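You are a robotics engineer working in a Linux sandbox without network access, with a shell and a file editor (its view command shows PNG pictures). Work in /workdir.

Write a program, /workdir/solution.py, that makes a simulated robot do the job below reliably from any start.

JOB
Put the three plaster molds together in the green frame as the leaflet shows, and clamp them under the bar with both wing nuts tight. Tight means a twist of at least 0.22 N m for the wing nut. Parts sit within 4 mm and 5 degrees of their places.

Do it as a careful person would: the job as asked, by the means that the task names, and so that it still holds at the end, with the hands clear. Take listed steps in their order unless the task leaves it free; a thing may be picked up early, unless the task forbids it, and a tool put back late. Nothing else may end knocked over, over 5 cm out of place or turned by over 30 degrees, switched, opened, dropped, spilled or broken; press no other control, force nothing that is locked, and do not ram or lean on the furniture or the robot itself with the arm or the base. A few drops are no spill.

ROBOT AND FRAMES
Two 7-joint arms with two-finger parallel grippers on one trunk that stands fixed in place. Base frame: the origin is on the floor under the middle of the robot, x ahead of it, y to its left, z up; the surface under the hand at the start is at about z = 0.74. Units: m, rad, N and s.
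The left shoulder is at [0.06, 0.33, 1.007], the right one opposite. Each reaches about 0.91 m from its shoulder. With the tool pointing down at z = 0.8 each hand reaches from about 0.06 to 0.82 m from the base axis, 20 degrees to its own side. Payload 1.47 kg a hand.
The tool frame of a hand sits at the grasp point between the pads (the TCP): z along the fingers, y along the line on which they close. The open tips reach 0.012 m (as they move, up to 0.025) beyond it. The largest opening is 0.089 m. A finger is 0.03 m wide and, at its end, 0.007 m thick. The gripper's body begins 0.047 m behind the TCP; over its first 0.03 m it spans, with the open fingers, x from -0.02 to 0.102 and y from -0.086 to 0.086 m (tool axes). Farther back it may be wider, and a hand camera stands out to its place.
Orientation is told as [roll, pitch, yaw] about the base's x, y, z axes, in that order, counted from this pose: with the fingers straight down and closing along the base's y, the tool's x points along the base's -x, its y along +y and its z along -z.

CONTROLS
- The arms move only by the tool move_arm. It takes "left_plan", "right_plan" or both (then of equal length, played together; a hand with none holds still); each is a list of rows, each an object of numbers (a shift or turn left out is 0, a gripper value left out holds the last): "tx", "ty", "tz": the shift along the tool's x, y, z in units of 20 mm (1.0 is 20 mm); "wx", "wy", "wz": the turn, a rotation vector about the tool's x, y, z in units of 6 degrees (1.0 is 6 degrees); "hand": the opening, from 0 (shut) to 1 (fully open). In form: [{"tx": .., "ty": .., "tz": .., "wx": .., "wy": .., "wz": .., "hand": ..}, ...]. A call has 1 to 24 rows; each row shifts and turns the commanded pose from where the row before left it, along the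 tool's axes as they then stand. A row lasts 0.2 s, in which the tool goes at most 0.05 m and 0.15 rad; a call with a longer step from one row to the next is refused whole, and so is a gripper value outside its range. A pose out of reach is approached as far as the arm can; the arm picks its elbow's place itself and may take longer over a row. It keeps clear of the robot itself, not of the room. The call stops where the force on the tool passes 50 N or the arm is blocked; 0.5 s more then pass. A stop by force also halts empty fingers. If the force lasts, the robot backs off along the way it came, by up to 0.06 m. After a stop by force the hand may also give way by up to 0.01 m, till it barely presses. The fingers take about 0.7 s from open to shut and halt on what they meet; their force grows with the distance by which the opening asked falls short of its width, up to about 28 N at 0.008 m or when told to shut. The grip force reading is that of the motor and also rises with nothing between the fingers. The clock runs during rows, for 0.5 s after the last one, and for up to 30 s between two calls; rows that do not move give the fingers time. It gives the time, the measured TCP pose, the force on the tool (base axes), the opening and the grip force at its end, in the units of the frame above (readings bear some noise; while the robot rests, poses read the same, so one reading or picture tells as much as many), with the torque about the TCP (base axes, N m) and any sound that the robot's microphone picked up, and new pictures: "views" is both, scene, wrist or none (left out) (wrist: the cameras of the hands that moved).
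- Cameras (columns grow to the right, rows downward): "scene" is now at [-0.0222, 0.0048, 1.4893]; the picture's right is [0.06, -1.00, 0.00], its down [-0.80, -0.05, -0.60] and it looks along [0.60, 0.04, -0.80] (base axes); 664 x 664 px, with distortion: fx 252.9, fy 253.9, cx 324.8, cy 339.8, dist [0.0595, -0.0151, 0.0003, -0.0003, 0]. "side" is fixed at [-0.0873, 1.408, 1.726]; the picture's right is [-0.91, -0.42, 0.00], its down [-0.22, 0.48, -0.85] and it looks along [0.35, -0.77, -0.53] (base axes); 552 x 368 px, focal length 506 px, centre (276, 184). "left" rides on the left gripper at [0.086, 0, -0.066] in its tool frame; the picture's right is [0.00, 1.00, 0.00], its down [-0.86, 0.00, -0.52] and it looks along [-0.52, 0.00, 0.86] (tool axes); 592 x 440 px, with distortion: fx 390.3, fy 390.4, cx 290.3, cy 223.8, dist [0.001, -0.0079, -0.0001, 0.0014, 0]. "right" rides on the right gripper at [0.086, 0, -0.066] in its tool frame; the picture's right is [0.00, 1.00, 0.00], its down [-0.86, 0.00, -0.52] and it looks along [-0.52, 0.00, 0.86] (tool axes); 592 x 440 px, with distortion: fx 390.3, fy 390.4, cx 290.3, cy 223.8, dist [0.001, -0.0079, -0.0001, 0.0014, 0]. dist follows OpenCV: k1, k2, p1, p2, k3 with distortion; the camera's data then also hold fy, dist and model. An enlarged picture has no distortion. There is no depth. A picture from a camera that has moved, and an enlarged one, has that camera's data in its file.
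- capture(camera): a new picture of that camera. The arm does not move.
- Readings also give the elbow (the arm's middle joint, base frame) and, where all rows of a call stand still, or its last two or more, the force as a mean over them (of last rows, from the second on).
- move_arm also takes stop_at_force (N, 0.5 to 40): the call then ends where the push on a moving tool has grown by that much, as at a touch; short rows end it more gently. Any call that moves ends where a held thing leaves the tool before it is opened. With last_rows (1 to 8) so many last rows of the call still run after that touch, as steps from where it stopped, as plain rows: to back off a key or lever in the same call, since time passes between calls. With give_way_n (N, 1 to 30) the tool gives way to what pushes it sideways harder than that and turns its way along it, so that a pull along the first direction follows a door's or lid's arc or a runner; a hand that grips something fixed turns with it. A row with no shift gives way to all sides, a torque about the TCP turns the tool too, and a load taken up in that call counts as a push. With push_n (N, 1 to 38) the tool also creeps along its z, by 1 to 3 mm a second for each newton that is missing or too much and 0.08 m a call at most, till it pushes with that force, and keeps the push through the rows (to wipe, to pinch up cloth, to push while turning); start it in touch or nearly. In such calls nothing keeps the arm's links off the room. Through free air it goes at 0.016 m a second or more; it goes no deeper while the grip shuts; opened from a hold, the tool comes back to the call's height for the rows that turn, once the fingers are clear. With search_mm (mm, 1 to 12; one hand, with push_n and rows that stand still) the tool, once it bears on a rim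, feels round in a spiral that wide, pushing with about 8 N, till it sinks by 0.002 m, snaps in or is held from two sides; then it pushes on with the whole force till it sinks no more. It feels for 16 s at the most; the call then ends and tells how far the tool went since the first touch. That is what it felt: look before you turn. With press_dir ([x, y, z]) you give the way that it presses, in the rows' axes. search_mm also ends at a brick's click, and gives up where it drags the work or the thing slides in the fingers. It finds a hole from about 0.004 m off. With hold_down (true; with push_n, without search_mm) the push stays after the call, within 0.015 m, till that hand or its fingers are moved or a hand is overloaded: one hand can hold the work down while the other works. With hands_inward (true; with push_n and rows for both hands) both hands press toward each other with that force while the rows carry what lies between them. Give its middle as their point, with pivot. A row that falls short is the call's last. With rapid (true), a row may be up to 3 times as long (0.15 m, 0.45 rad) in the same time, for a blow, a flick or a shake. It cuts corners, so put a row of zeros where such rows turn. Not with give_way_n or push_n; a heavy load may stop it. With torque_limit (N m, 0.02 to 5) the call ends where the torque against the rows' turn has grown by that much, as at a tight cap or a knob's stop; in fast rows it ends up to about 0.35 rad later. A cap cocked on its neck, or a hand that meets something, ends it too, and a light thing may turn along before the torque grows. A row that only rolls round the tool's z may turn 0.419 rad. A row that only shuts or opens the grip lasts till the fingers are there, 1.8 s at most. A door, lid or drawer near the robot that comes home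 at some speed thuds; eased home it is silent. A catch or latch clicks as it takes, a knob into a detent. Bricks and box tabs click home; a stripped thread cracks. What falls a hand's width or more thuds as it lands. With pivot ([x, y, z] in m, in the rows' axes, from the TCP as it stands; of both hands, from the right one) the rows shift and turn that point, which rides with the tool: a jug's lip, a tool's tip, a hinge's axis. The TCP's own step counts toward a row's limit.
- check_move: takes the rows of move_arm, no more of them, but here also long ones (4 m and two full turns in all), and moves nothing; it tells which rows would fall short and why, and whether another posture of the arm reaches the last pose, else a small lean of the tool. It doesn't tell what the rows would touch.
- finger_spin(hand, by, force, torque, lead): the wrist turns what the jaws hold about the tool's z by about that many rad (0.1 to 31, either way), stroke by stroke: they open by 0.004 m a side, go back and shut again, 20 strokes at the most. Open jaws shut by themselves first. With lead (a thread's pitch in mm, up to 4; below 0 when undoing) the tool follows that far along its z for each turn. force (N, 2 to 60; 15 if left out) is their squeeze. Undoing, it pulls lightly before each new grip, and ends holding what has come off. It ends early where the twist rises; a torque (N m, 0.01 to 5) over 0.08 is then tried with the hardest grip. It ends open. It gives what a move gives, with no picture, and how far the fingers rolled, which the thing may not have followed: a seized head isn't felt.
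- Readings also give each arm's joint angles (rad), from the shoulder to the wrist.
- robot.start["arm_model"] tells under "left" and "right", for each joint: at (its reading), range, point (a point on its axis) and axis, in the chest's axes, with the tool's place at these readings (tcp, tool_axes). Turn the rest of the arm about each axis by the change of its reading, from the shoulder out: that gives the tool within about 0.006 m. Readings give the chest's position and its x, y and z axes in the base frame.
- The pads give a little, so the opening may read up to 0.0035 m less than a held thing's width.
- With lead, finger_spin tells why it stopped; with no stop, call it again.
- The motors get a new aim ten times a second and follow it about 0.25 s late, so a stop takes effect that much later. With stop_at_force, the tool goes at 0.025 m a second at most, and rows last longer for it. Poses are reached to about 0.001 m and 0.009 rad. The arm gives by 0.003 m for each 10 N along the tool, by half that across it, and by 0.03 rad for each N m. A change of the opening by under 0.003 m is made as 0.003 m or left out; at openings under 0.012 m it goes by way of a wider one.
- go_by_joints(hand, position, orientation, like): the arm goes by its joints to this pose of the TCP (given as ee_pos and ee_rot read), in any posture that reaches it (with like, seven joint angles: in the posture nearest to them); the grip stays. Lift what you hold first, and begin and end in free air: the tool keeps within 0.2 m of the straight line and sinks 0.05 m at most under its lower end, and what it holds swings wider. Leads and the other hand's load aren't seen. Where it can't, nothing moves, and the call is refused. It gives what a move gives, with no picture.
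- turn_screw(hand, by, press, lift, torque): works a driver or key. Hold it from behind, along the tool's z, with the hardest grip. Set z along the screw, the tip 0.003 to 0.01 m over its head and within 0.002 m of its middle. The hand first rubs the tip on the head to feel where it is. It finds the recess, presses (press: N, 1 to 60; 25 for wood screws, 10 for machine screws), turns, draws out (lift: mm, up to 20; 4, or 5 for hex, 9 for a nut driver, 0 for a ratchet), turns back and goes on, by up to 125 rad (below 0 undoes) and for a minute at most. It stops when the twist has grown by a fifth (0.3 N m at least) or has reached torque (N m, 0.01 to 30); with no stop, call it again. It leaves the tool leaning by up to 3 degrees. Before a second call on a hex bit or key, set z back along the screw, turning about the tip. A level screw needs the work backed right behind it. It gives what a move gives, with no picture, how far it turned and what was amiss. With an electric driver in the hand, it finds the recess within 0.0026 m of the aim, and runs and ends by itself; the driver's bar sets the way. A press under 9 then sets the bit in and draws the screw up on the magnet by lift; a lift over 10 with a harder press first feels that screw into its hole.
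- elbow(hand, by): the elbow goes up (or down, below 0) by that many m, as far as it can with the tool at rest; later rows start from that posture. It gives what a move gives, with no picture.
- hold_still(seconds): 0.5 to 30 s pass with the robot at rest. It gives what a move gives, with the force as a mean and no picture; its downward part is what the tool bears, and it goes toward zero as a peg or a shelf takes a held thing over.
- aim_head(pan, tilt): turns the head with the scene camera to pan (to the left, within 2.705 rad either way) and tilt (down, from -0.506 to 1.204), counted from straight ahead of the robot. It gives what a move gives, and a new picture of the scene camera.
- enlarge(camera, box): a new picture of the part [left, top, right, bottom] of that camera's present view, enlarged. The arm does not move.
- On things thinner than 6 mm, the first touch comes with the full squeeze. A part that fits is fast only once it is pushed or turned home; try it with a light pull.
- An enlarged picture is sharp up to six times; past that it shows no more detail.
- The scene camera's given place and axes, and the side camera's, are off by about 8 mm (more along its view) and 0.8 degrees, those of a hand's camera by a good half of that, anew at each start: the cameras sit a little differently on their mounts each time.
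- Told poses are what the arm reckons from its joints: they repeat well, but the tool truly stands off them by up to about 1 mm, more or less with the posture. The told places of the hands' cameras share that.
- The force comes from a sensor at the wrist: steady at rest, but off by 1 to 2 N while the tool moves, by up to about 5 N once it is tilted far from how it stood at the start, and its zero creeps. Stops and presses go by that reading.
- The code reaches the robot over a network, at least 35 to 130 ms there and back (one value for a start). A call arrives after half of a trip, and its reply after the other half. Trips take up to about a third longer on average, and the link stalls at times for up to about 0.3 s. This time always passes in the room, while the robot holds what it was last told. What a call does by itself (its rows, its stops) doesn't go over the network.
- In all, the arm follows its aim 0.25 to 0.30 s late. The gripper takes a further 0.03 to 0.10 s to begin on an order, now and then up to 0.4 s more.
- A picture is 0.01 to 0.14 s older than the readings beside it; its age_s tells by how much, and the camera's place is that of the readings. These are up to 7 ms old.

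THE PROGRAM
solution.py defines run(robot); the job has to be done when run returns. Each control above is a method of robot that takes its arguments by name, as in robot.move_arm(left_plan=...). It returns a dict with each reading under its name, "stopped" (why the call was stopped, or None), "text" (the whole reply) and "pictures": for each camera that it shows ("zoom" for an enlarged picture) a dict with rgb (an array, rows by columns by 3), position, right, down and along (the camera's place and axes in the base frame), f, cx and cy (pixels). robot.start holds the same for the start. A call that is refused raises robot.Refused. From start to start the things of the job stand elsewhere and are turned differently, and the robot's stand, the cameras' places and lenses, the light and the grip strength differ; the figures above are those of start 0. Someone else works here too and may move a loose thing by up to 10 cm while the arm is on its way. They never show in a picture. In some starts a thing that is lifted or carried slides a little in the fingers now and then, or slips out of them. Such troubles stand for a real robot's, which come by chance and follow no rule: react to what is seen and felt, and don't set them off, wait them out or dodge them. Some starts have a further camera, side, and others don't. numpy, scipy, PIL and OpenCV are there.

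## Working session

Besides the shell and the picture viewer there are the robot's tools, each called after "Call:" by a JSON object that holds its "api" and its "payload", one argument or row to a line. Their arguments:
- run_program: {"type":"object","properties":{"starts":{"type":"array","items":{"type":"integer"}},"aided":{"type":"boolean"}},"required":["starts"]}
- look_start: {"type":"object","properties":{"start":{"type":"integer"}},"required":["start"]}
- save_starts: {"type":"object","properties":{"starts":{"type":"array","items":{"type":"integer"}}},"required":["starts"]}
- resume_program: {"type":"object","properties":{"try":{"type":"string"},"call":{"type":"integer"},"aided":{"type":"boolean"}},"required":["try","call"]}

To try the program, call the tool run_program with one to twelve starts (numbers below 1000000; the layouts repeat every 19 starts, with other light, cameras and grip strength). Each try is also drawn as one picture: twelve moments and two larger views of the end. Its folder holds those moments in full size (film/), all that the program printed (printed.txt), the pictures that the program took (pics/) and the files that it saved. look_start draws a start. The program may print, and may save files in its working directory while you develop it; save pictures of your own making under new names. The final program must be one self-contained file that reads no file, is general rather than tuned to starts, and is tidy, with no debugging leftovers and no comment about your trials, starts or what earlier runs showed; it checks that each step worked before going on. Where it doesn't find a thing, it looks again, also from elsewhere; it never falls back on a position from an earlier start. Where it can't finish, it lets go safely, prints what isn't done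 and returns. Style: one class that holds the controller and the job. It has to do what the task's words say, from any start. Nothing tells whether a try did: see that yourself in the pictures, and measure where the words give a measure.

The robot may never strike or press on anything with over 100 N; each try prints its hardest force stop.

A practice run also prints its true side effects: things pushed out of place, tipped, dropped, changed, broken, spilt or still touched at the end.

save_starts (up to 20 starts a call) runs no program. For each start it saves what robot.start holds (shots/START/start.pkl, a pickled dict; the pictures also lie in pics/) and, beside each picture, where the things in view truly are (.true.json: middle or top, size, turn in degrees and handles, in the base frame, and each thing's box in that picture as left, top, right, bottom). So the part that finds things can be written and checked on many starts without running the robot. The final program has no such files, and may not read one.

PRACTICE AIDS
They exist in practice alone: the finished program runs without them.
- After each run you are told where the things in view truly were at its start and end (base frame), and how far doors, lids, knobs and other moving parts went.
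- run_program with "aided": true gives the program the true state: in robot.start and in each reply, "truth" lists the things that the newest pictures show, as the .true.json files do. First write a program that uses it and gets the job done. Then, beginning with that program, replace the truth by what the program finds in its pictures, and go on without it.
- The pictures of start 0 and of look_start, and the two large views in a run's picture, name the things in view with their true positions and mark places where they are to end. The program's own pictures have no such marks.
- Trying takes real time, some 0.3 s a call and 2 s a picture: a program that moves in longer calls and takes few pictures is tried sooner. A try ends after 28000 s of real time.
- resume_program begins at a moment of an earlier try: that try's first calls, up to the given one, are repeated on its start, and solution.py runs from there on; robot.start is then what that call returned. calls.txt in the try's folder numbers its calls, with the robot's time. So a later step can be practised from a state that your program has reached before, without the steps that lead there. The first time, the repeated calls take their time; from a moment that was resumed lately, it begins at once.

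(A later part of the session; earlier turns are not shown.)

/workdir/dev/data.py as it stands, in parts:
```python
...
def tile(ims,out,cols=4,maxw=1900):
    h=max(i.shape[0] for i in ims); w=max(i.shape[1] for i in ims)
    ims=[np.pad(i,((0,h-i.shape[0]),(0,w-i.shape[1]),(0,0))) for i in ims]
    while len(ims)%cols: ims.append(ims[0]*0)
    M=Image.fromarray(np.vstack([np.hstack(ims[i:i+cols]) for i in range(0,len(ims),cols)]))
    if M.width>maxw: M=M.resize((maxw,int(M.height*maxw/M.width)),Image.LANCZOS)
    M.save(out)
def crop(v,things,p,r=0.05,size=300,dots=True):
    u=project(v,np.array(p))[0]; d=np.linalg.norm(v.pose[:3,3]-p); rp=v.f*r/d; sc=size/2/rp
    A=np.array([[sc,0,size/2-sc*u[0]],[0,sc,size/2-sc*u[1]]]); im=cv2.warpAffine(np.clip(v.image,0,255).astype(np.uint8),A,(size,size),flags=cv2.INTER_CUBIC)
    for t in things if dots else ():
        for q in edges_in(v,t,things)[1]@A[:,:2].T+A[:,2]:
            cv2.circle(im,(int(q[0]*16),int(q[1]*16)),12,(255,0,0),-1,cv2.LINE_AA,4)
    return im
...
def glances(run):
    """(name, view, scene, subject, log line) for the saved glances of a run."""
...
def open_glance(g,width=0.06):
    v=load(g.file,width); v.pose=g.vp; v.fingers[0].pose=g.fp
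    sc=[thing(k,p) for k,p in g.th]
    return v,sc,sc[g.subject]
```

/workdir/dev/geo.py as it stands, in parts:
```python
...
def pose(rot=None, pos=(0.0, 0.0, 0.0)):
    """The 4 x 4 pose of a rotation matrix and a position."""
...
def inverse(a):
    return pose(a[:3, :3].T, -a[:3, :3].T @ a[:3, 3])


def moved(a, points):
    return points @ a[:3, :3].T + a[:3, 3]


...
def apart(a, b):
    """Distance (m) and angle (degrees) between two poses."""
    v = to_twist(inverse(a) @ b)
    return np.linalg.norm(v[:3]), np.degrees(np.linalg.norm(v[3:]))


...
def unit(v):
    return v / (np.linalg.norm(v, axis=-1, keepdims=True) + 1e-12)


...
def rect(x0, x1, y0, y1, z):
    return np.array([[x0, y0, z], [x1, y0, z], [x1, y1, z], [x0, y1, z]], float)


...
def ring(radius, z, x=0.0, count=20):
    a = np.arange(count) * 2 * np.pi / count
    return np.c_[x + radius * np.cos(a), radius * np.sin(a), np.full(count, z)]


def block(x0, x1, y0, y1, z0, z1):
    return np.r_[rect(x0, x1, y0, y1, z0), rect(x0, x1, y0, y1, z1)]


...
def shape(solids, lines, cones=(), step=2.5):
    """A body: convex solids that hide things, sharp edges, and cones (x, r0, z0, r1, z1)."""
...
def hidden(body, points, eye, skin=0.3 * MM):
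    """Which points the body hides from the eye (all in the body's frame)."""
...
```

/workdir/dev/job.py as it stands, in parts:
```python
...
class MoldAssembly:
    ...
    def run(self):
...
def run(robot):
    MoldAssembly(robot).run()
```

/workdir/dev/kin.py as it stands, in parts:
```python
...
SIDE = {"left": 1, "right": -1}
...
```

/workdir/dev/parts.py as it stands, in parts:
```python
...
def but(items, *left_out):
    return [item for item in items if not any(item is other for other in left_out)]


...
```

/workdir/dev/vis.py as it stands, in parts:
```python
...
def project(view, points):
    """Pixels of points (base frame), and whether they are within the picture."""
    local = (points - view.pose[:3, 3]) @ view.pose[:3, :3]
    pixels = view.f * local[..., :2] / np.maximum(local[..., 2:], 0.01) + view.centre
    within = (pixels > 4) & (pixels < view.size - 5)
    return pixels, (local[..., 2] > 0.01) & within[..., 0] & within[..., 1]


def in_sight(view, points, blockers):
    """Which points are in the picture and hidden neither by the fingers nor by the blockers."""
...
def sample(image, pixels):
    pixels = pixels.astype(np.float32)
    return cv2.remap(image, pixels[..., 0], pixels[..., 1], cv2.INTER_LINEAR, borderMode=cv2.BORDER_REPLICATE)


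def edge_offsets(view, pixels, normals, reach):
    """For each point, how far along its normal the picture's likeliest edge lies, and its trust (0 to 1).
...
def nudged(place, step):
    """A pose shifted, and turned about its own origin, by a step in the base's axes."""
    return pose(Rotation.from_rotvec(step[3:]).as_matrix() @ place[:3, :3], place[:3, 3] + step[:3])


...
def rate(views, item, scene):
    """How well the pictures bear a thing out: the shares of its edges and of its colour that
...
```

```bash
cd /workdir/dev; cat dimfit.py models.py | head -120; cat /workdir/shots/1/pics/000_scene.true.json | head -c 1800
```

```text
from meas import *
import models, geo
def pts_all(body,eye):
    h=geo.hidden; geo.hidden=lambda b,p,e: np.zeros(len(p),bool)
    P,T=seen_edges(body,eye); geo.hidden=h; return P,T
def dimfit(views,items,free,D,Rs=(14,10,8,6,4,4,3,3,3),vs=(0.0005,0.001),ms=(0.005,0.01),verbose=True,mount=None):
    """items: list of [name,T,prior sigma(6)]"""
    D=dict(D); mount=np.eye(4) if mount is None else mount; vc=[np.eye(4) for v in views]; T0=[i[1].copy() for i in items]
    ni,nv=len(items),len(views); n=6*(1+ni+nv)+len(free)
    for R in Rs:
        B={i[0]:getattr(models,i[0])(D) for i in items}
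        B2=[{k:getattr(models,k)({**D,f:D[f]+1e-3}) for k in B} for f in free]
        H=np.zeros((n,n)); g=np.zeros(n); allr=[]
        for vi,v in enumerate(views):
            cam=v.told@mount@vc[vi]
            for ii,(name,T,_) in enumerate(items):
                M=inverse(cam)@T; eye=inverse(M)[:3,3]; P,Tn=pts_all(B[name],eye)
                k=~hidden(B[name],P,eye); X=moved(M,P); k&=X[:,2]>0.02; uv=proj(v,X); h,w=v.rgb.shape[:2]
                k&=(uv[:,0]>5)&(uv[:,0]<w-5)&(uv[:,1]>5)&(uv[:,1]<h-5)
                for jj,(n2,T2,_) in enumerate(items):
                    if jj!=ii: k&=~hidden(B[n2],moved(inverse(T2)@T,P),(inverse(T2)@cam)[:3,3])
                if k.sum()<20: continue
                X=X[k];uv=uv[k];t=unit(proj(v,X+1e-4*Tn[k]@M[:3,:3].T)-uv); nn=np.c_[-t[:,1],t[:,0]]
                pos,st=peaks(v,uv,nn,R); j=np.argmax(np.minimum(st,8)/(1+(pos/(R/3))**2),1); r=pos[np.arange(len(j)),j]
                wt=(abs(r)<R)/(1+(r/(R/4))**2)**2
                G=v.f/X[:,2:]*np.c_[nn,-(nn*X[:,:2]).sum(1)/X[:,2]]; Gi=G@M[:3,:3]
                J=np.zeros((len(r),n)); Jc=-np.c_[G,np.cross(X,G)]
                J[:,:6]=Jc; J[:,6+6*ii:12+6*ii]=np.c_[Gi,np.cross(P[k],Gi)]; J[:,6+6*ni+6*vi:12+6*ni+6*vi]=Jc
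                for fi in range(len(free)):
                    P2=pts_all(B2[fi][name],eye)[0]
                    if len(P2)==len(P): J[:,n-len(free)+fi]=((P2-P)[k]*Gi).sum(1)/1e-3
                r=np.where(wt>0,r,0); H+=J.T@(J*wt[:,None])*0.3; g+=J.T@(wt*r)*0.3; allr+=list(r[wt>0])
        def prior(o,x,s):
            w=1/np.array(s)**2; H[range(o,o+len(x)),range(o,o+len(x))]+=w; g[o:o+len(x)]-=w*x
        prior(0,to_twist(mount),np.repeat(ms,3))
        for ii in range(ni): prior(6+6*ii,to_twist(inverse(T0[ii])@items[ii][1]),items[ii][2])
        for vi in range(nv): prior(6+6*ni+6*vi,to_twist(vc[vi]),np.repeat(vs,3))
        if free: prior(n-len(free),np.zeros(len(free)),[0.5]*len(free))
        x=np.linalg.solve(H,g); mount=mount@from_twist(x[:6])
        for ii in range(ni): items[ii][1]=items[ii][1]@from_twist(x[6+6*ii:12+6*ii])
        for vi in range(nv): vc[vi]=vc[vi]@from_twist(x[6+6*ni+6*vi:12+6*ni+6*vi])
        for fi,f in enumerate(free): D[f]+=x[n-len(free)+fi]
    if verbose:
        np.set_printoptions(suppress=True,precision=2,linewidth=150)
        print('med',np.median(np.abs(allr)),'mount',to_twist(mount)*1000)
        for i in items: print(i[0],i[1][:3,3]*1000,Rotation.from_matrix(i[1][:3,:3]).as_euler('xyz',degrees=True))
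        print('views',np.array([to_twist(c)*1000 for c in vc]).std(0))
        print({f:round(float(D[f]),2) for f in free})
    return D,[v.told@mount@c for v,c in zip(views,vc)],mount
def sheet(views,cams,items,D,out,cols=3):
    ims=[cv2.resize(overlay(v,c,[(getattr(models,i[0])(D),i[1]) for i in items]),(592,444)) for v,c in zip(views,cams)]
    while len(ims)%cols: ims.append(ims[0]*0)
    Image.fromarray(np.vstack([np.hstack(ims[i:i+cols]) for i in range(0,len(ims),cols)])).save(out)
from geo import *
D=dict(fw=336,fd=112,ft=8,pitch=88,pw=55,pd=87,rim=3,rh=4,stud=150,sh=139,
  bl=336,bw=44,bt=18,bbig=13.5,bsm=5,bp=88,bs=150,
  ow=52,od=84,oh=22,rw=41,rd=73,rw2=38,rd2=70,rz=4.5,
  tw=40,tw2=37,tb=15,tb2=13.5,hd=42,
  cw=52,cd=84,ch=24,cr=13,cr2=8,cz=5.5,
  n0=9.5,n1=8,nh=13,wx0=9,wz0=2,wx1=15,wz1=5,wx2=23,wz2=14,wx3=22.5,wz3=21.5,wx4=15,wz4=23,wt=1.8,nb=5)
def frame(d):
    d=Record(**d); t=d.ft
    sol=[block(-d.fw/2,d.fw/2,-d.fd/2,d.fd/2,0,t)]
    lines=cage(plate(d.fw,d.fd,0),plate(d.fw,d.fd,t)); cones=[]
    for x in (-d.pitch,0,d.pitch):
        a,b=d.pw/2,d.pd/2
        for s in (-1,1):
            sol+=[block(x+s*a,x+s*(a+d.rim),-b-d.rim,b+d.rim,0,t+d.rh),block(x-a-d.rim,x+a+d.rim,s*b,s*(b+d.rim),0,t+d.rh)]
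        for e in (0,2*d.rim):
            lines+=[closed(plate(d.pw+e,d.pd+e,z,x)) for z in (t,t+d.rh)]
    for x in (-d.stud,d.stud):
        sol.append(np.r_[ring(4,0,x,8),ring(4,d.sh-2,x,8)]); cones.append((x,4,t+8,4,d.sh-3)); lines.append(closed(ring(3,d.sh,x,10)))
    return shape(sol,lines,cones,3.1)
def bar(d):
    d=Record(**d); lo,hi=plate(d.bl,d.bw,-d.bt/2),plate(d.bl,d.bw,d.bt/2)
    lines=cage(lo,hi)+[closed(ring(d.bbig,d.bt/2,x)) for x in (-d.bp,0,d.bp)]+[closed(ring(d.bsm,d.bt/2,x,12)) for x in (-d.bs,d.bs)]
    return shape([np.r_[lo,hi]],lines,(),3.1)
def foot(d):
    d=Record(**d); h=d.oh/2; lo,hi=plate(d.ow,d.od,-h),plate(d.ow,d.od,h); a,b=plate(d.rw,d.rd,h),plate(d.rw2,d.rd2,h-d.rz)
    sol=[np.r_[lo,plate(d.ow,d.od,h-d.rz)]]
    for i in range(4):
        k=[i,(i+1)%4]; sol.append(np.r_[lo[k],hi[k],a[k],b[k]])
    return shape(sol,cage(lo,hi)+cage(a,b))
def half(d):
    d=Record(**d); F=-21; B=F+d.hd
    prof=[(9.8,-33),(14.2,-24),(16,-15),(15.4,-5),(7.05,18.5),(7.9,33)]
    out=lambda z: np.array([[-20,F,z],[-24,F,z],[-26,F,z],[-26,B,z],[26,B,z],[26,F,z],[23.8,F,z],[21.7,F-2,z],[20,F,z]],float)
    lines=[];sol=[block(-26,26,F+16,B,-28,28)]
    for s in (-1,1):
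        a=rect(-d.tw/2,d.tw/2,F,d.tb,28*s); b=rect(-d.tw2/2,d.tw2/2,F,d.tb2,33*s); r=prof[0 if s<0 else -1][0]
        arc=ring(r,33*s,0,16)[:9]+(0,F,0)
        lines+=[out(28*s),a[[1,2,3,0]],np.r_[arc[:1],b[[1,2,3,0]],arc[::-1]]]+[np.array(p) for p in zip(a,b)]
        lines+=[np.array([[s*r,F,z] for r,z in prof])]
        sol+=[np.r_[rect(-d.tw/2,d.tw/2,F+r,d.tb,27*s),rect(-d.tw2/2,d.tw2/2,F+r,d.tb2,33*s)],block(16*s,26*s,F,B,-28,28)]
        for e in (-1,1): sol+=[np.r_[rect(e*r,e*d.tw/2,F,d.tb,28*s),rect(e*r,e*d.tw2/2,F,d.tb2,33*s)]]
    lines+=[np.array(p) for p in zip(out(-28)[[2,3,4,5,7]],out(28)[[2,3,4,5,7]])]
    return shape(sol,lines)
def collar(d):
    d=Record(**d); h=d.ch/2; lo,hi=plate(d.cw,d.cd,-h),plate(d.cw,d.cd,h)
    return shape([np.r_[lo,hi]],cage(lo,hi)+[closed(ring(d.cr,h))])
def nut(d):
    d=Record(**d); sol=[np.r_[ring(d.n0,0,0,12),ring(d.n1,d.nh,0,12)]]
    lines=[closed(ring(d.n0,0,0,16)),closed(ring(d.n1,d.nh,0,16)),closed(ring(d.nb,d.nh,0,12)),closed(ring(d.nb,0,0,12))]
    for s in (-1,1):
        w=[(d.wx0,d.wz0),(d.wx1,d.wz1),(d.wx2,d.wz2),(d.wx3,d.wz3),(d.wx4,d.wz4),(d.n1-0.8,d.nh)]
        a,b=[np.array([[s*x,y,z] for x,z in w]) for y in (-d.wt,d.wt)]
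        sol.append(np.r_[a,b]); lines+=[a,b]+[np.array(p) for p in zip(a[2:5],b[2:5])]
    return shape(sol,lines,[(0,d.n0,0,d.n1,d.nh)],1.5)
{"time_s": 0.0, "things": [{"name": "mold foot", "centre": [0.565, 0.285, 0.763], "size": [0.052, 0.084, 0.022], "yaw": -90.0, "tilt": 0, "foot_top_z": [0.752, 0.774], "box": [230, 337, 251, 359]}, {"name": "mold half", "centre": [0.55, 0.194, 0.785], "size": [0.052, 0.044, 0.066], "yaw": -131.0, "tilt": 0, "foot_top_z": [0.752, 0.818], "box": [254, 334, 275, 359]}, {"name": "mold half", "centre": [0.643, -0.308, 0.773], "size": [0.052, 0.044, 0.066], "yaw": 0.0, "tilt": 0, "foot_top_z": [0.74, 0.806], "box": [391, 317, 408, 337]}, {"name": "mold collar", "centre": [0.591, -0.473, 0.759], "size": [0.052, 0.084, 0.024], "yaw": -12.0, "tilt": 9, "foot_top_z": [0.74, 0.778], "box": [432, 329, 460, 349]}, {"name": "mold foot", "centre": [0.45, 0.285, 0.763], "size": [0.052, 0.084, 0.022], "yaw": -90.0, "tilt": 0, "foot_top_z": [0.752, 0.774], "box": [223, 363, 245, 388]}, {"name": "mold half", "centre": [0.449, 0.19, 0.785], "size": [0.052, 0.044, 0.066], "yaw": -90.0, "tilt": 0, "foot_top_z": [0.752, 0.818], "box": [252, 360, 272, 381]}, {"name": "mold half", "centre": [0.43, -0.269, 0.785], "size": [0.052, 0.044, 0.066], "yaw": -174.0, "tilt": 0, "foot_top_z": [0.752, 0.818], "box": [392, 360, 414, 385]}, {"name": "mold collar", "centre": [0.485, -0.385, 0.764], "size": [0.052, 0.084, 0.024], "yaw": -94.0, "tilt": 0, "foot_top_z": [0.752, 0.776], "box": [420, 350, 443, 374]}, {"name": "mold foot", "centre": [0.321, 0.322, 0.763], "size": [0.052, 0.084, 0.022], "yaw": -108.0, "tilt": 0, "foot_top_z": [0.752, 0.774], "box": [195, 396, 229, 430]}, {"name": "mold half", "centre": [0.351, 0.205, 0.785], "size": [0.052, 0.044, 0.066], "yaw":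 99.0, "tilt": 0, "foot_top_z": [0.752, 0.818], "box": [242, 386, 264, 411]}, {"name": "mold half", "centre": [0.295, -0.216, 0.785], "size
```

```bash
cd /workdir/runs/013_start1; grep -n "glance\|saved\|MOVE\|TIGHT" log.txt | cut -d: -f2- | sed 's/R[0-9./]* //' | awk '/MOVE|TIGHT/{print substr($0,1,150); next} /glance/{l=$0; next} /saved/{print $2, substr(l,10,130)}' | sed -n 16,110p
```

```text
g011 foot [329.9, 316.4, 763.0] yaw 49.9 tilt 0.5 e0.95 c1.00 l0.80 moved [-0.1  0.8 -0.2  0.6  0.3  0.1]
g012 foot [509.9, -140.9, 837.2] yaw 90.0 tilt 0.9 e0.86 c0.99 l0.47 moved [-1.9 -0.5  0.4 -0.   0.8 -0.1]
g013 foot [511.0, -139.3, 783.3] yaw 90.1 tilt 0.1 e0.89 c0.99 l0.47 moved [-0.  -0.  -0.1 -0.   0.1 -0. ]
g014 foot [510.2, -139.4, 773.5] yaw 90.0 tilt 0.4 e0.97 c1.00 l0.74 moved [-0.3 -0.  -1.5 -0.3  0.3  0.2]
MOVE half [430.0, -271.3, 786.4] yaw -173.8 tilt 0.1 right final 0.8 w 0.052000000000000005 lean 0 0 to [ 0.531 -0.139  0.812] t 284.3
g015 half [430.7, -271.3, 787.2] yaw -173.7 tilt 0.1 e0.88 c0.75 l0.62 moved [ 0.7  0.   0.8 -0.1  0.   0.1]
g016 half [534.4, -141.5, 827.9] yaw -90.3 tilt 0.6 e0.83 c0.99 l0.24 moved [-1.6 -0.8 -1.3 -0.1 -0.3 -0.1]
g017 half [532.4, -141.7, 824.4] yaw -90.0 tilt 0.2 e0.86 c0.99 l0.24 moved [ 0.3 -0.1  0.5 -0.   0.1 -0.1]
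g018 half [531.6, -139.9, 814.9] yaw -89.8 tilt 0.3 e0.89 c0.99 l0.62 moved [-0.1  0.1  0.5 -0.2  0.3  0.2]
MOVE half [550.0, 191.6, 785.7] yaw -130.8 tilt 1.0 left final 0.8 w 0.052000000000000005 lean 1 0 to [0.533 0.037 0.813] t 334.7
g019 half [550.9, 192.0, 786.4] yaw -131.5 tilt 0.2 e0.91 c1.00 l0.62 moved [ 0.8  0.4  0.7 -0.3  1.1 -0.7]
g020 half [535.1, 35.8, 828.3] yaw -90.3 tilt 0.7 e0.90 c0.97 l0.28 moved [-0.6 -0.5  0.2  0.2  0.3  0. ]
g021 half [536.7, 36.6, 824.1] yaw -90.3 tilt 0.3 e0.89 c0.97 l0.33 moved [-0.1 -0.3 -0.2  0.1 -0.1 -0. ]
g022 half [532.4, 36.8, 814.2] yaw -90.4 tilt 0.3 e0.84 c0.99 l0.62 moved [-0.2  0.1  0.7 -0.   0.1 -0.1]
MOVE half [449.5, 188.5, 786.0] yaw -90.0 tilt 0.2 left final 0.8 w 0.052000000000000005 lean 0 0 to [ 0.531 -0.052  0.812] t 378.9
g023 half [450.1, 189.1, 786.7] yaw -90.1 tilt 0.2 e0.85 c0.99 l0.59 moved [ 0.7  0.6  0.7  0.1 -0.  -0.1]
g024 half [535.8, -52.6, 828.5] yaw -89.8 tilt 0.2 e0.98 c0.98 l0.43 moved [ 0.5 -0.9 -0.7  0.  -0.  -0. ]
g025 half [535.2, -50.7, 822.9] yaw -89.8 tilt 0.2 e0.99 c0.99 l0.44 moved [ 0.3 -0.2 -0.1 -0.  -0.  -0. ]
g026 half [531.9, -51.3, 814.1] yaw -90.1 tilt 0.1 e0.84 c1.00 l0.60 moved [-0.1  0.3  0.7 -0.   0.1 -0.2]
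MOVE half [531.9, -51.3, 814.1] yaw -90.1 tilt 0.1 left final 0.3 w 0.052000000000000005 lean 0 0 to [ 0.531 -0.051  0.811] t 418.6
g027 half [532.0, -51.5, 814.1] yaw -90.1 tilt 0.2 e0.83 c1.00 l0.59 moved [ 0.1 -0.3 -0.1 -0.   0.  -0. ]
g028 half [535.4, -51.9, 828.0] yaw -89.9 tilt 0.3 e0.98 c0.98 l0.43 moved [ 0.  -0.8 -0.7  0.3  0.4 -0.1]
g029 half [535.7, -51.4, 822.3] yaw -89.5 tilt 0.2 e0.98 c0.98 l0.43 moved [ 0.3  0.1  0.1  0.   0.1 -0.1]
g030 half [531.9, -52.0, 814.3] yaw -90.2 tilt 0.2 e0.82 c1.00 l0.60 moved [-0.3 -0.3  0.6  0.1  0.  -0.1]
MOVE half [531.9, -52.0, 814.3] yaw -90.2 tilt 0.2 left final 0.3 w 0.052000000000000005 lean 0 0 to [ 0.531 -0.052  0.812] t 455.2
g031 half [531.9, -52.0, 814.0] yaw -90.2 tilt 0.2 e0.83 c1.00 l0.60 moved [ 0.  -0.  -0.2  0.   0.  -0.1]
g032 half [534.7, -52.1, 827.6] yaw -89.9 tilt 0.8 e0.99 c0.98 l0.42 moved [-0.6 -1.  -0.3  0.5  0.4  0.1]
g033 half [535.2, -51.1, 822.1] yaw -89.8 tilt 0.3 e0.99 c0.98 l0.42 moved [-0.1  0.3 -0.   0.  -0.1 -0.1]
g034 half [532.3, -51.9, 814.1] yaw -90.1 tilt 0.2 e0.81 c0.99 l0.60 moved [-0.2 -0.2  0.5 -0.   0.1 -0.1]
MOVE half [532.3, -51.9, 814.1] yaw -90.1 tilt 0.2 left final 0.3 w 0.052000000000000005 lean 0 0 to [ 0.531 -0.051  0.812] t 490.3
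g035 half [532.4, -52.1, 814.1] yaw -90.1 tilt 0.3 e0.83 c1.00 l0.59 moved [ 0.1 -0.2  0.  -0.   0.  -0. ]
g036 half [535.5, -52.1, 828.4] yaw -89.8 tilt 0.5 e0.98 c0.98 l0.42 moved [ 0.7 -0.5 -0.4  0.2 -0.1  0.1]
g037 half [535.0, -50.9, 821.8] yaw -89.8 tilt 0.1 e0.99 c0.98 l0.43 moved [-0.2 -0.3 -0.4 -0.  -0.  -0. ]
g038 half [532.2, -51.5, 814.2] yaw -90.0 tilt 0.2 e0.82 c1.00 l0.60 moved [ 0.1 -0.4  1.  -0.1 -0.  -0.1]
MOVE half [532.2, -51.5, 814.2] yaw -90.0 tilt 0.2 left final 0.3 w 0.052000000000000005 lean 0 0 to [ 0.531 -0.052  0.812] t 524.7
g039 half [532.1, -51.3, 814.3] yaw -90.0 tilt 0.3 e0.84 c1.00 l0.59 moved [-0.1  0.1  0.1  0.   0.1  0. ]
g040 half [535.0, -52.3, 828.2] yaw -89.9 tilt 0.4 e0.97 c0.98 l0.40 moved [-0.2 -0.4  0.2  0.1  0.6  0. ]
g041 half [535.4, -51.7, 821.9] yaw -89.8 tilt 0.2 e0.96 c0.98 l0.43 moved [-0.3 -0.3 -0.6  0.1 -0.   0. ]
g042 half [532.2, -51.8, 814.0] yaw -89.5 tilt 0.3 e0.81 c0.99 l0.61 moved [-0.2  0.   0.4 -0.2 -0.  -0.1]
MOVE half [532.2, -51.8, 814.0] yaw -89.5 tilt 0.3 left final 0.3 w 0.052000000000000005 lean 0 0 to [ 0.531 -0.051  0.812] t 559.7
g043 half [532.6, -51.9, 814.0] yaw -89.6 tilt 0.3 e0.82 c1.00 l0.60 moved [ 0.3 -0.1  0.1  0.   0.  -0. ]
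g044 half [535.3, -52.4, 828.1] yaw -89.5 tilt 0.3 e0.98 c0.98 l0.43 moved [ 0.2 -0.9 -0.9  0.4  0.   0. ]
g045 half [534.5, -51.9, 822.3] yaw -90.0 tilt 0.3 e0.99 c0.98 l0.43 moved [-0.3 -0.3  0.3 -0.   0.  -0. ]
g046 half [531.7, -52.2, 813.9] yaw -90.3 tilt 0.2 e0.82 c1.00 l0.61 moved [ 0.5 -0.1  0.5 -0.1 -0.2 -0.1]
MOVE half [295.6, -216.2, 786.5] yaw -35.2 tilt 0.2 left final 0.8 w 0.052000000000000005 lean 0 0 to [ 0.489 -0.052  0.812] t 595.5
g047 half [295.9, -216.5, 786.0] yaw -35.0 tilt 0.1 e0.83 c0.74 l0.72 moved [ 0.3 -0.3 -0.5  0.1 -0.2  0.2]
g048 half [483.1, -52.1, 891.8] yaw 89.7 tilt 0.4 e0.92 c0.99 l0.56 moved [-0.8 -0.7  1.7 -0.3 -0.2 -0. ]
g049 half [482.4, -50.4, 822.5] yaw 90.3 tilt 0.2 e0.89 c0.96 l0.29 moved [-0.3 -0.3 -0.  -0.1  0.2  0.1]
g050 half [488.3, -51.1, 814.0] yaw 89.7 tilt 0.3 e0.77 c0.99 l0.44 moved [ 0.2  0.4  0.3 -0.2 -0.1 -0.1]
MOVE half [488.3, -51.1, 814.0] yaw 89.7 tilt 0.3 right final 0.4 w 0.052000000000000005 lean 0 0 to [ 0.488 -0.051  0.812] t 638.4
g051 half [488.9, -51.3, 814.7] yaw 89.8 tilt 0.3 e0.86 c0.99 l0.43 moved [ 0.7 -0.2  0.7  0.1 -0.1  0.1]
g052 half [484.2, -51.4, 892.9] yaw 89.7 tilt 0.2 e0.94 c0.98 l0.55 moved [-0.5 -0.4 -0.5  0.   0.5  0.1]
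g053 half [484.4, -51.3, 822.9] yaw 89.8 tilt 0.4 e0.93 c0.93 l0.25 moved [ 0.  -0.1  0.  -0.   0.5  0.1]
g054 half [488.6, -51.2, 822.2] yaw 89.9 tilt 0.5 e0.86 c0.95 l0.24 moved [ 0.2 -0.2  0.4 -0.1 -0.4  0.1]
g055 half [488.8, -50.8, 822.5] yaw 90.2 tilt 0.4 e0.87 c0.95 l0.25 moved [-0.1 -0.1 -0.4 -0.  -0.1  0.1]
g056 half [484.5, -50.9, 822.6] yaw 89.8 tilt 0.6 e0.92 c0.93 l0.27 moved [-0.   0.   0.2 -0.   0.3 -0. ]
g057 half [488.8, -50.1, 821.8] yaw 90.2 tilt 0.4 e0.88 c0.95 l0.24 moved [-0.3 -0.  -0.2 -0.  -0.2  0.1]
g058 half [485.2, -50.7, 822.7] yaw 89.8 tilt 0.3 e0.91 c0.94 l0.26 moved [ 0.2  0.1  0.1  0.   0.2 -0. ]
g059 half [488.5, -51.7, 822.3] yaw 90.2 tilt 0.3 e0.89 c0.95 l0.25 moved [ 0.  -0.2 -0.1 -0.  -0.1  0. ]
g060 half [489.0, -50.6, 822.3] yaw 89.8 tilt 0.4 e0.89 c0.95 l0.25 moved [ 0.1  0.   0.1 -0.   0.  -0. ]
g061 half [484.9, -50.8, 822.0] yaw 89.8 tilt 0.4 e0.91 c0.95 l0.27 moved [-0.  -0.   0.1  0.   0.1 -0. ]
g062 half [488.8, -50.9, 892.2] yaw 89.7 tilt 0.6 e0.93 c0.99 l0.57 moved [-0.2  0.   0.1  0.2 -0.2 -0.1]
g063 half [490.1, -62.9, 881.8] yaw 90.1 tilt 0.7 e0.34 c0.38 l0.67 moved [  0.8 -11.8   1.4   0.2  -0.1   0.4]
MOVE half [642.4, -308.1, 774.4] yaw 0.4 tilt 0.5 right final 0.9 w 0.052000000000000005 lean 0 0 to [ 0.488 -0.141  0.812] t 841.9
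g064 half [642.7, -307.6, 775.4] yaw 0.3 tilt 0.1 e0.89 c0.60 l0.65 moved [ 0.3  0.5  1.1  0.3  0.5 -0.2]
g065 half [483.1, -141.7, 889.7] yaw 90.2 tilt 0.5 e0.92 c0.98 l0.57 moved [-0.5 -0.9 -0.5 -0.  -0.  -0.1]
g066 half [485.7, -143.1, 823.7] yaw 90.9 tilt 0.6 e0.89 c0.97 l0.27 moved [ 0.3  0.1 -0.  -0.1  0.1  0.1]
g067 half [489.7, -142.7, 823.8] yaw 90.5 tilt 0.7 e0.90 c0.97 l0.23 moved [-0.4  0.1  0.3 -0.   0.9 -0. ]
g068 half [490.8, -143.1, 824.4] yaw 90.4 tilt 0.4 e0.91 c0.98 l0.25 moved [ 0.4 -0.2 -0.3 -0.1  0.1  0.1]
g069 half [486.5, -143.9, 824.4] yaw 89.8 tilt 0.5 e0.90 c0.96 l0.27 moved [-0.4  0.1 -0.2 -0.  -0.1  0.1]
g070 half [489.9, -142.1, 824.1] yaw 89.8 tilt 0.2 e0.93 c0.97 l0.25 moved [ 0.5 -0.2  0.4 -0.   0.1 -0. ]
g071 half [486.7, -142.3, 824.2] yaw 90.2 tilt 0.7 e0.91 c0.96 l0.26 moved [-0.  -0.  -0.1 -0.  -0.   0. ]
g072 half [489.5, -144.1, 823.8] yaw 90.2 tilt 0.4 e0.92 c0.98 l0.25 moved [ 0.1  0.  -0.1  0.   0.5  0. ]
g073 half [485.3, -142.8, 823.9] yaw 89.7 tilt 0.8 e0.92 c0.95 l0.25 moved [-0.5  0.3  0.3  0.1  0.3 -0.1]
g074 half [488.4, -142.7, 823.6] yaw 89.7 tilt 0.4 e0.91 c0.97 l0.24 moved [ 0.  -0.1  0.4 -0.   0.3 -0. ]
g075 half [491.5, -140.1, 814.7] yaw 90.1 tilt 0.2 e0.81 c0.99 l0.42 moved [ 0.9  0.3 -0.1  0.1  0.1 -0. ]
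MOVE half [349.8, 203.4, 784.7] yaw 98.4 tilt 0.2 right final 1.0 w 0.052000000000000005 lean 0 0 to [ 0.49  -0.051  0.813] t 951.7
g076 half [351.5, 203.9, 787.4] yaw 98.7 tilt 0.3 e0.91 c0.98 l0.62 moved [ 1.7  0.4  2.8 -0.1  0.4  0.3]
MOVE half [271.8, 164.6, 779.3] yaw 108.0 tilt 76.0 right final 3.9 w 0.052000000000000005 lean 46 30 to [ 0.489 -0.052  0.812] t 1076.5
g077 half [272.0, 164.6, 781.0] yaw 108.1 tilt 75.4 e0.87 c0.99 l0.74 moved [ 0.3  0.   1.7 -0.4  0.5  0.1]
g078 half [484.7, -52.2, 891.3] yaw 89.8 tilt 0.9 e0.93 c0.84 l0.48 moved [-0.3 -0.6  0.2  0.  -0.7 -0.1]
g079 half [486.7, -50.0, 838.0] yaw 90.3 tilt 0.4 e0.94 c0.01 l0.23 moved [ 0.3  0.4  0.6 -0.  -0.1  0. ]
g080 half [485.9, -51.8, 823.1] yaw 89.8 tilt 0.1 e0.93 c0.00 l0.14 moved [-0.  -0.3 -0.3  0.   0.  -0. ]
g081 half [490.9, -51.1, 822.2] yaw 90.3 tilt 0.4 e0.92 c0.01 l0.14 moved [-0.3  0.  -0.1  0.  -0.   0. ]
g082 half [487.1, -51.0, 822.3] yaw 90.3 tilt 0.4 e0.90 c0.01 l0.14 moved [ 0.4  0.2 -0.3 -0.   0.   0. ]
g083 half [490.3, -51.2, 813.6] yaw 90.5 tilt 0.3 e0.78 c0.99 l0.37 moved [-0.5 -0.4  0.  -0.3  0.4  0.2]
MOVE half [430.3, -58.3, 779.9] yaw 89.3 tilt 101.1 left park 5.4 w 0.052000000000000005 lean 56 45 to [0.43  0.185 0.785] t 1229.2
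g084 half [431.8, -57.6, 781.6] yaw 90.2 tilt 106.2 e0.92 c0.99 l0.46 moved [ 1.5  0.6  1.7  0.2 -5.2  0.8]
g085 half [427.8, 183.0, 811.3] yaw 120.1 tilt 0.4 e0.88 c0.55 l0.32 moved [-2.1 -1.4  1.5  0.2 -0.4 -0. ]
g086 half [429.2, 184.1, 786.2] yaw 120.1 tilt 0.3 e0.94 c0.86 l0.50 moved [-0.8 -0.9  1.2 -0.2  0.2  0.1]
MOVE half [429.2, 184.1, 786.2] yaw 120.1 tilt 0.3 left final 0.9 w 0.052000000000000005 lean 0 0 to [0.489 0.034 0.812] t 1288.4
g087 half [428.9, 183.7, 786.8] yaw 120.3 tilt 0.3 e0.90 c0.99 l0.52 moved [-0.3 -0.4  0.6 -0.  -0.1  0.2]
g088 half [485.9, 33.6, 890.9] yaw 90.2 tilt 0.4 e0.93 c0.99 l0.75 moved [ 1.1 -0.9 -0.3  0.3 -0.1  0.2]
g089 half [485.8, 34.5, 822.2] yaw 90.2 tilt 0.4 e0.89 c0.98 l0.47 moved [ 0.4  0.3  0.  -0.1 -0.   0.1]
g090 half [489.5, 34.5, 823.1] yaw 89.8 tilt 0.2 e0.92 c0.98 l0.45 moved [ 0.  -0.3  0.   0.  -0.   0.1]
```

```bash
cd /workdir/dev; cat > /tmp/b2.py <<'E'
from data import *
G=glances('/workdir/runs/013_start1'); ims=[]
for n in sys.argv[1:]:
    v,sc,it=open_glance(G[n])
    ims+=[crop(v,sc,it.pose[:3,3]+(0,0,0.015),0.05,900)]
tile(ims,'/tmp/a.png',2,1800)
E
./py /tmp/b2.py g023 g015 g088 g077
```

```text
(no output)
```

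View /tmp/a.png

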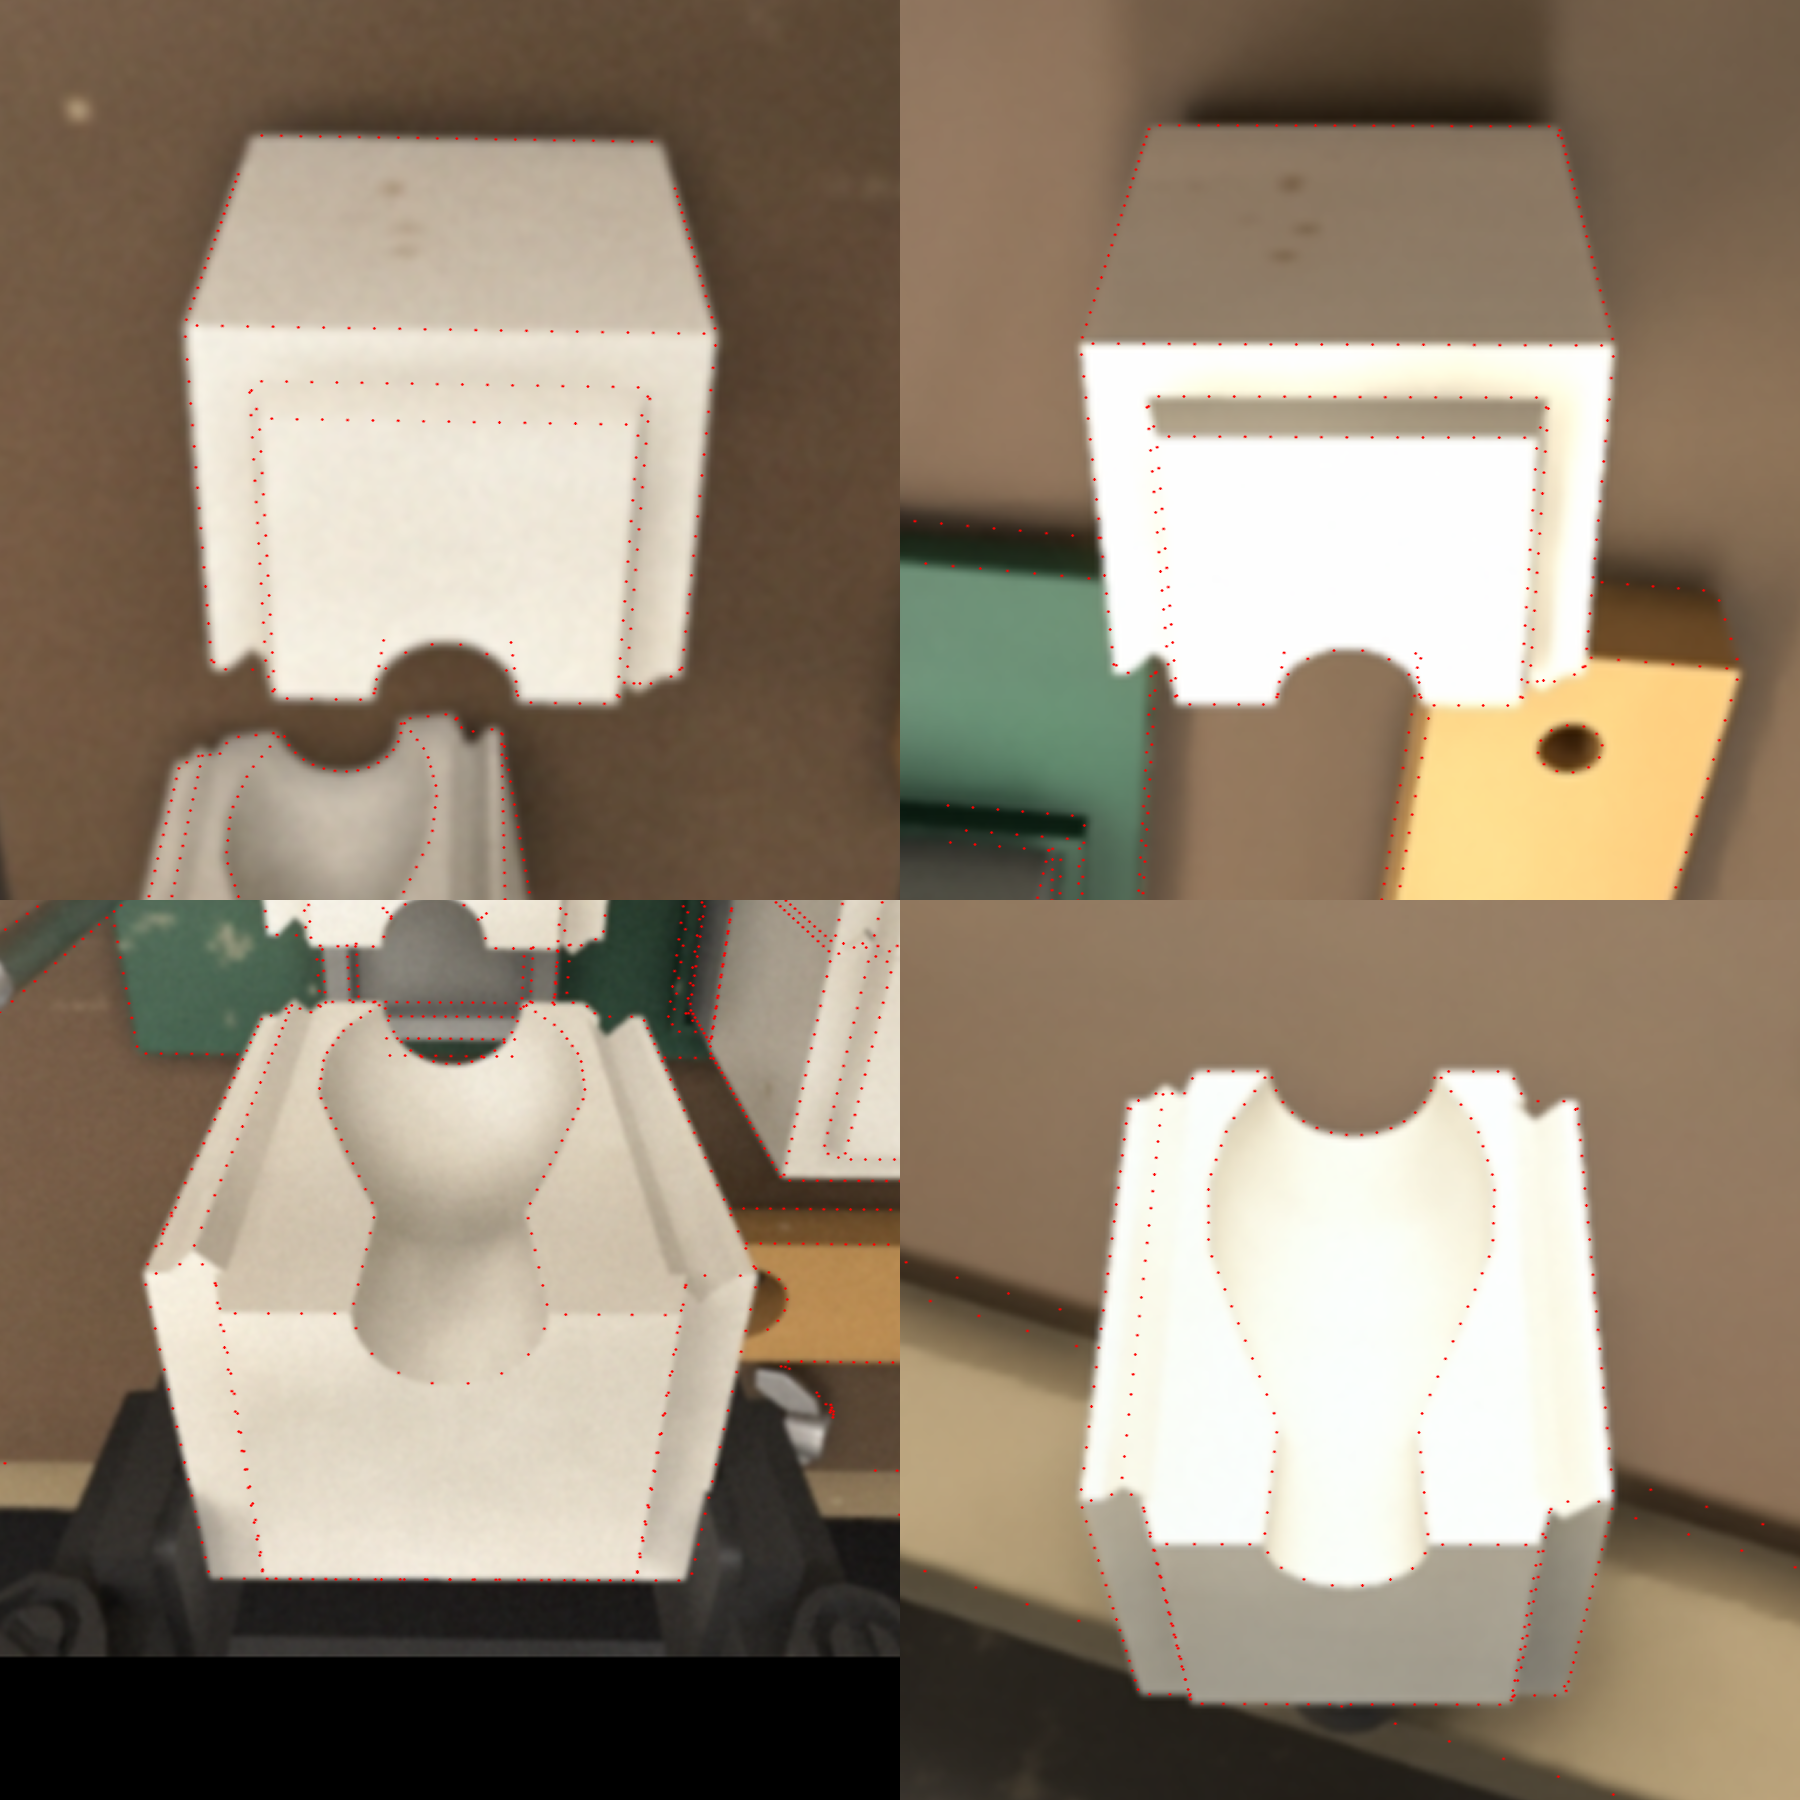

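```bash
cd /workdir/dev; cat > /tmp/d.py <<'E'
from data import *
import geo
G=glances('/workdir/runs/013_start1')
D=dict(hb=28,ht=33,back=21,tw=20,tw2=18.5,tb=15,tb2=13.5,w=26,r0=9.8,r1=14.2,r2=16,r3=15.4,r4=7.05,r5=7.9,rx=21.7,ry=23,z4=18.5)
def half(d):
    d=Record(**d)
    cavity = [(d.r0, -d.ht), (d.r1, -24), (d.r2, -15), (d.r3, -5), (d.r4, d.z4), (d.r5, d.ht)]
    outline = np.array([[-24, -21], [-d.w, -21], [-d.w, d.back], [d.w, d.back], [d.w, -21], [24, -21],
                        [d.rx, -d.ry], [20, -21]], float)
    ends = [np.c_[outline, np.full(len(outline), z)] for z in (-d.hb, d.hb)]
    solids = [block(-d.w, d.w, -5, d.back, -d.hb, d.hb)]
    lines = ends + [np.array([ends[0][i], ends[1][i]]) for i in (1, 2, 3, 4, 6)]
    for s, bore in ((-1, cavity[0][0]), (1, cavity[-1][0])):
        root, tip = rect(-d.tw, d.tw, -21, d.tb, d.hb * s), rect(-d.tw2, d.tw2, -21, d.tb2, d.ht * s)
        mouth = ring(bore, d.ht * s, 0, 16)[:9] - (0, 21, 0)
        lines += [root[[1, 2, 3, 0]], np.r_[mouth[:1], tip[[1, 2, 3, 0]], mouth[::-1]]]
        lines += [np.array(pair) for pair in zip(root, tip)]
        lines.append(np.array([[s * r, -21, z] for r, z in cavity]))
        solids.append(block(16 * s, d.w * s, -21, d.back, -d.hb, d.hb))
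        solids.append(np.r_[rect(-d.tw, d.tw, bore - 21, d.tb, 27 * s), rect(-d.tw2, d.tw2, bore - 21, d.tb2, d.ht * s)])
        solids += [np.r_[rect(e * bore, e * d.tw, -21, d.tb, d.hb * s), rect(e * bore, e * d.tw2, -21, d.tb2, d.ht * s)]
                   for e in (-1, 1)]
    return shape(solids, lines,step=1.37)
data=[]; seen=[]
for n,g in G.items():
    if g.th[g.subject][0]!='half' or 27<=int(n[1:])<=46: continue
    rel=inverse(g.fp)@g.th[g.subject][1]; inhand=np.linalg.norm(rel[:3,3])<0.06
    v,sc,it=open_glance(g,0.052 if inhand else 0.066)
    if any(apart(rel,r)[0]<0.004 and apart(it.pose,p)[0]<0.02 for r,p in seen): continue
    seen.append((rel,it.pose))
    if rate([v],it,sc).edges<0.7: continue
    z=min((785,812,773),key=lambda z:abs(z-1000*it.pose[2,3]))
    data.append((n,v,sc,it,None if inhand or it.pose[2,2]<0.99 else z))
print(len(data))
free=[k for k in D if k!='w']; bias={'left':0.,'right':0.}
for it_ in range(7):
    B=half(D); B2=[half({**D,f:D[f]+1e-3}) for f in free]
    m=len(free)+2; H=np.zeros((m,m)); gg=np.zeros(m); keep=[]
    for n,v,sc,it,z in data:
        eye=moved(inverse(it.pose),v.pose[:3,3]); P=moved(it.pose,B.points); T=B.tangents@it.pose[:3,:3].T
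        k=~hidden(B,B.points,eye)&in_sight(v,P,but(sc,it))&(np.abs((T*unit(P-v.pose[:3,3])).sum(1))<0.93)
        P,T=P[k],T[k]; px=project(v,P)[0]; run=unit(project(v,P+1e-4*T)[0]-px); nn=np.c_[-run[:,1],run[:,0]]
        off,tr=edge_offsets(v,px,nn,4); e=px+off[:,None]*nn
        a,b=[sample(v.image,(e+s*3*nn)[None])[0].mean(1) for s in (-1,1)]; sg=(a-b)/(a+b)
        off=off-bias[v.hand]*sg
        local=moved(inverse(v.pose),P); push=v.f/local[:,2:]*np.c_[nn,-(nn*local[:,:2]).sum(1)/local[:,2]]@v.pose[:3,:3].T
        Jp=np.c_[push,np.cross(P-it.pose[:3,3],push)]
        Jd=np.c_[np.array([(((b2.points-B.points)[k]@it.pose[:3,:3].T)*push).sum(1)/1e-3 if len(b2.points)==len(B.points) else 0*off for b2 in B2]).T,sg*(v.hand=='left'),sg*(v.hand=='right')]
        w=tr**2; A=Jp.T@(Jp*w[:,None]); C=Jp.T@(Jd*w[:,None]); Ai=np.linalg.inv(A); gp=Jp.T@(w*off)
        H+=Jd.T@(Jd*w[:,None])-C.T@Ai@C; gg+=Jd.T@(w*off)-C.T@Ai@gp; keep.append((Ai,C,gp))
    x=np.linalg.solve(H+0.5*np.eye(m),gg)
    for (n,v,sc,it,z),(Ai,C,gp) in zip(data,keep): it.pose=nudged(it.pose,Ai@(gp-C@x))
    for f,dx in zip(free,x): D[f]+=dx
    bias['left']+=x[-2]; bias['right']+=x[-1]
    print({k:round(float(a),2) for k,a in D.items()},bias)
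    for h in SIDE: print(h,[round(1000*it.pose[2,3]-z,1) for n,v,sc,it,z in data if z and v.hand==h])
E
./py /tmp/d.py | sed 's/np.float64//g' | tail -7
```

```text
right [(1.9), (2.5), (2.4), (2.3), (2.2), (2.2), (1.4), (2.1), (2.1), (1.8), (1.5)]
{'hb': 27.97, 'ht': 33.03, 'back': 20.96, 'tw': 20.24, 'tw2': 18.46, 'tb': 15.01, 'tb2': 13.49, 'w': 26.0, 'r0': 10.05, 'r1': 14.54, 'r2': 15.92, 'r3': 15.6, 'r4': 7.0, 'r5': 8.02, 'rx': 21.42, 'ry': 23.57, 'z4': 19.58} {'left': (0.6651244738756881), 'right': (0.40161101860089454)}
left [(0.7), (1.5), (1.0), (1.4), (0.6), (1.4), (1.0), (1.3), (0.8), (1.4), (1.0), (1.3)]
right [(1.9), (2.5), (2.4), (2.3), (2.2), (2.2), (1.4), (2.1), (2.1), (1.8), (1.5)]
{'hb': 27.97, 'ht': 33.03, 'back': 20.96, 'tw': 20.24, 'tw2': 18.45, 'tb': 15.01, 'tb2': 13.49, 'w': 26.0, 'r0': 10.05, 'r1': 14.54, 'r2': 15.92, 'r3': 15.6, 'r4': 7.0, 'r5': 8.02, 'rx': 21.42, 'ry': 23.57, 'z4': 19.59} {'left': (0.6637446256097381), 'right': (0.3986354670339526)}
left [(0.7), (1.5), (1.0), (1.4), (0.6), (1.4), (1.0), (1.3), (0.8), (1.4), (1.0), (1.3)]
right [(1.9), (2.5), (2.4), (2.3), (2.2), (2.2), (1.4), (2.1), (2.1), (1.8), (1.5)]
```

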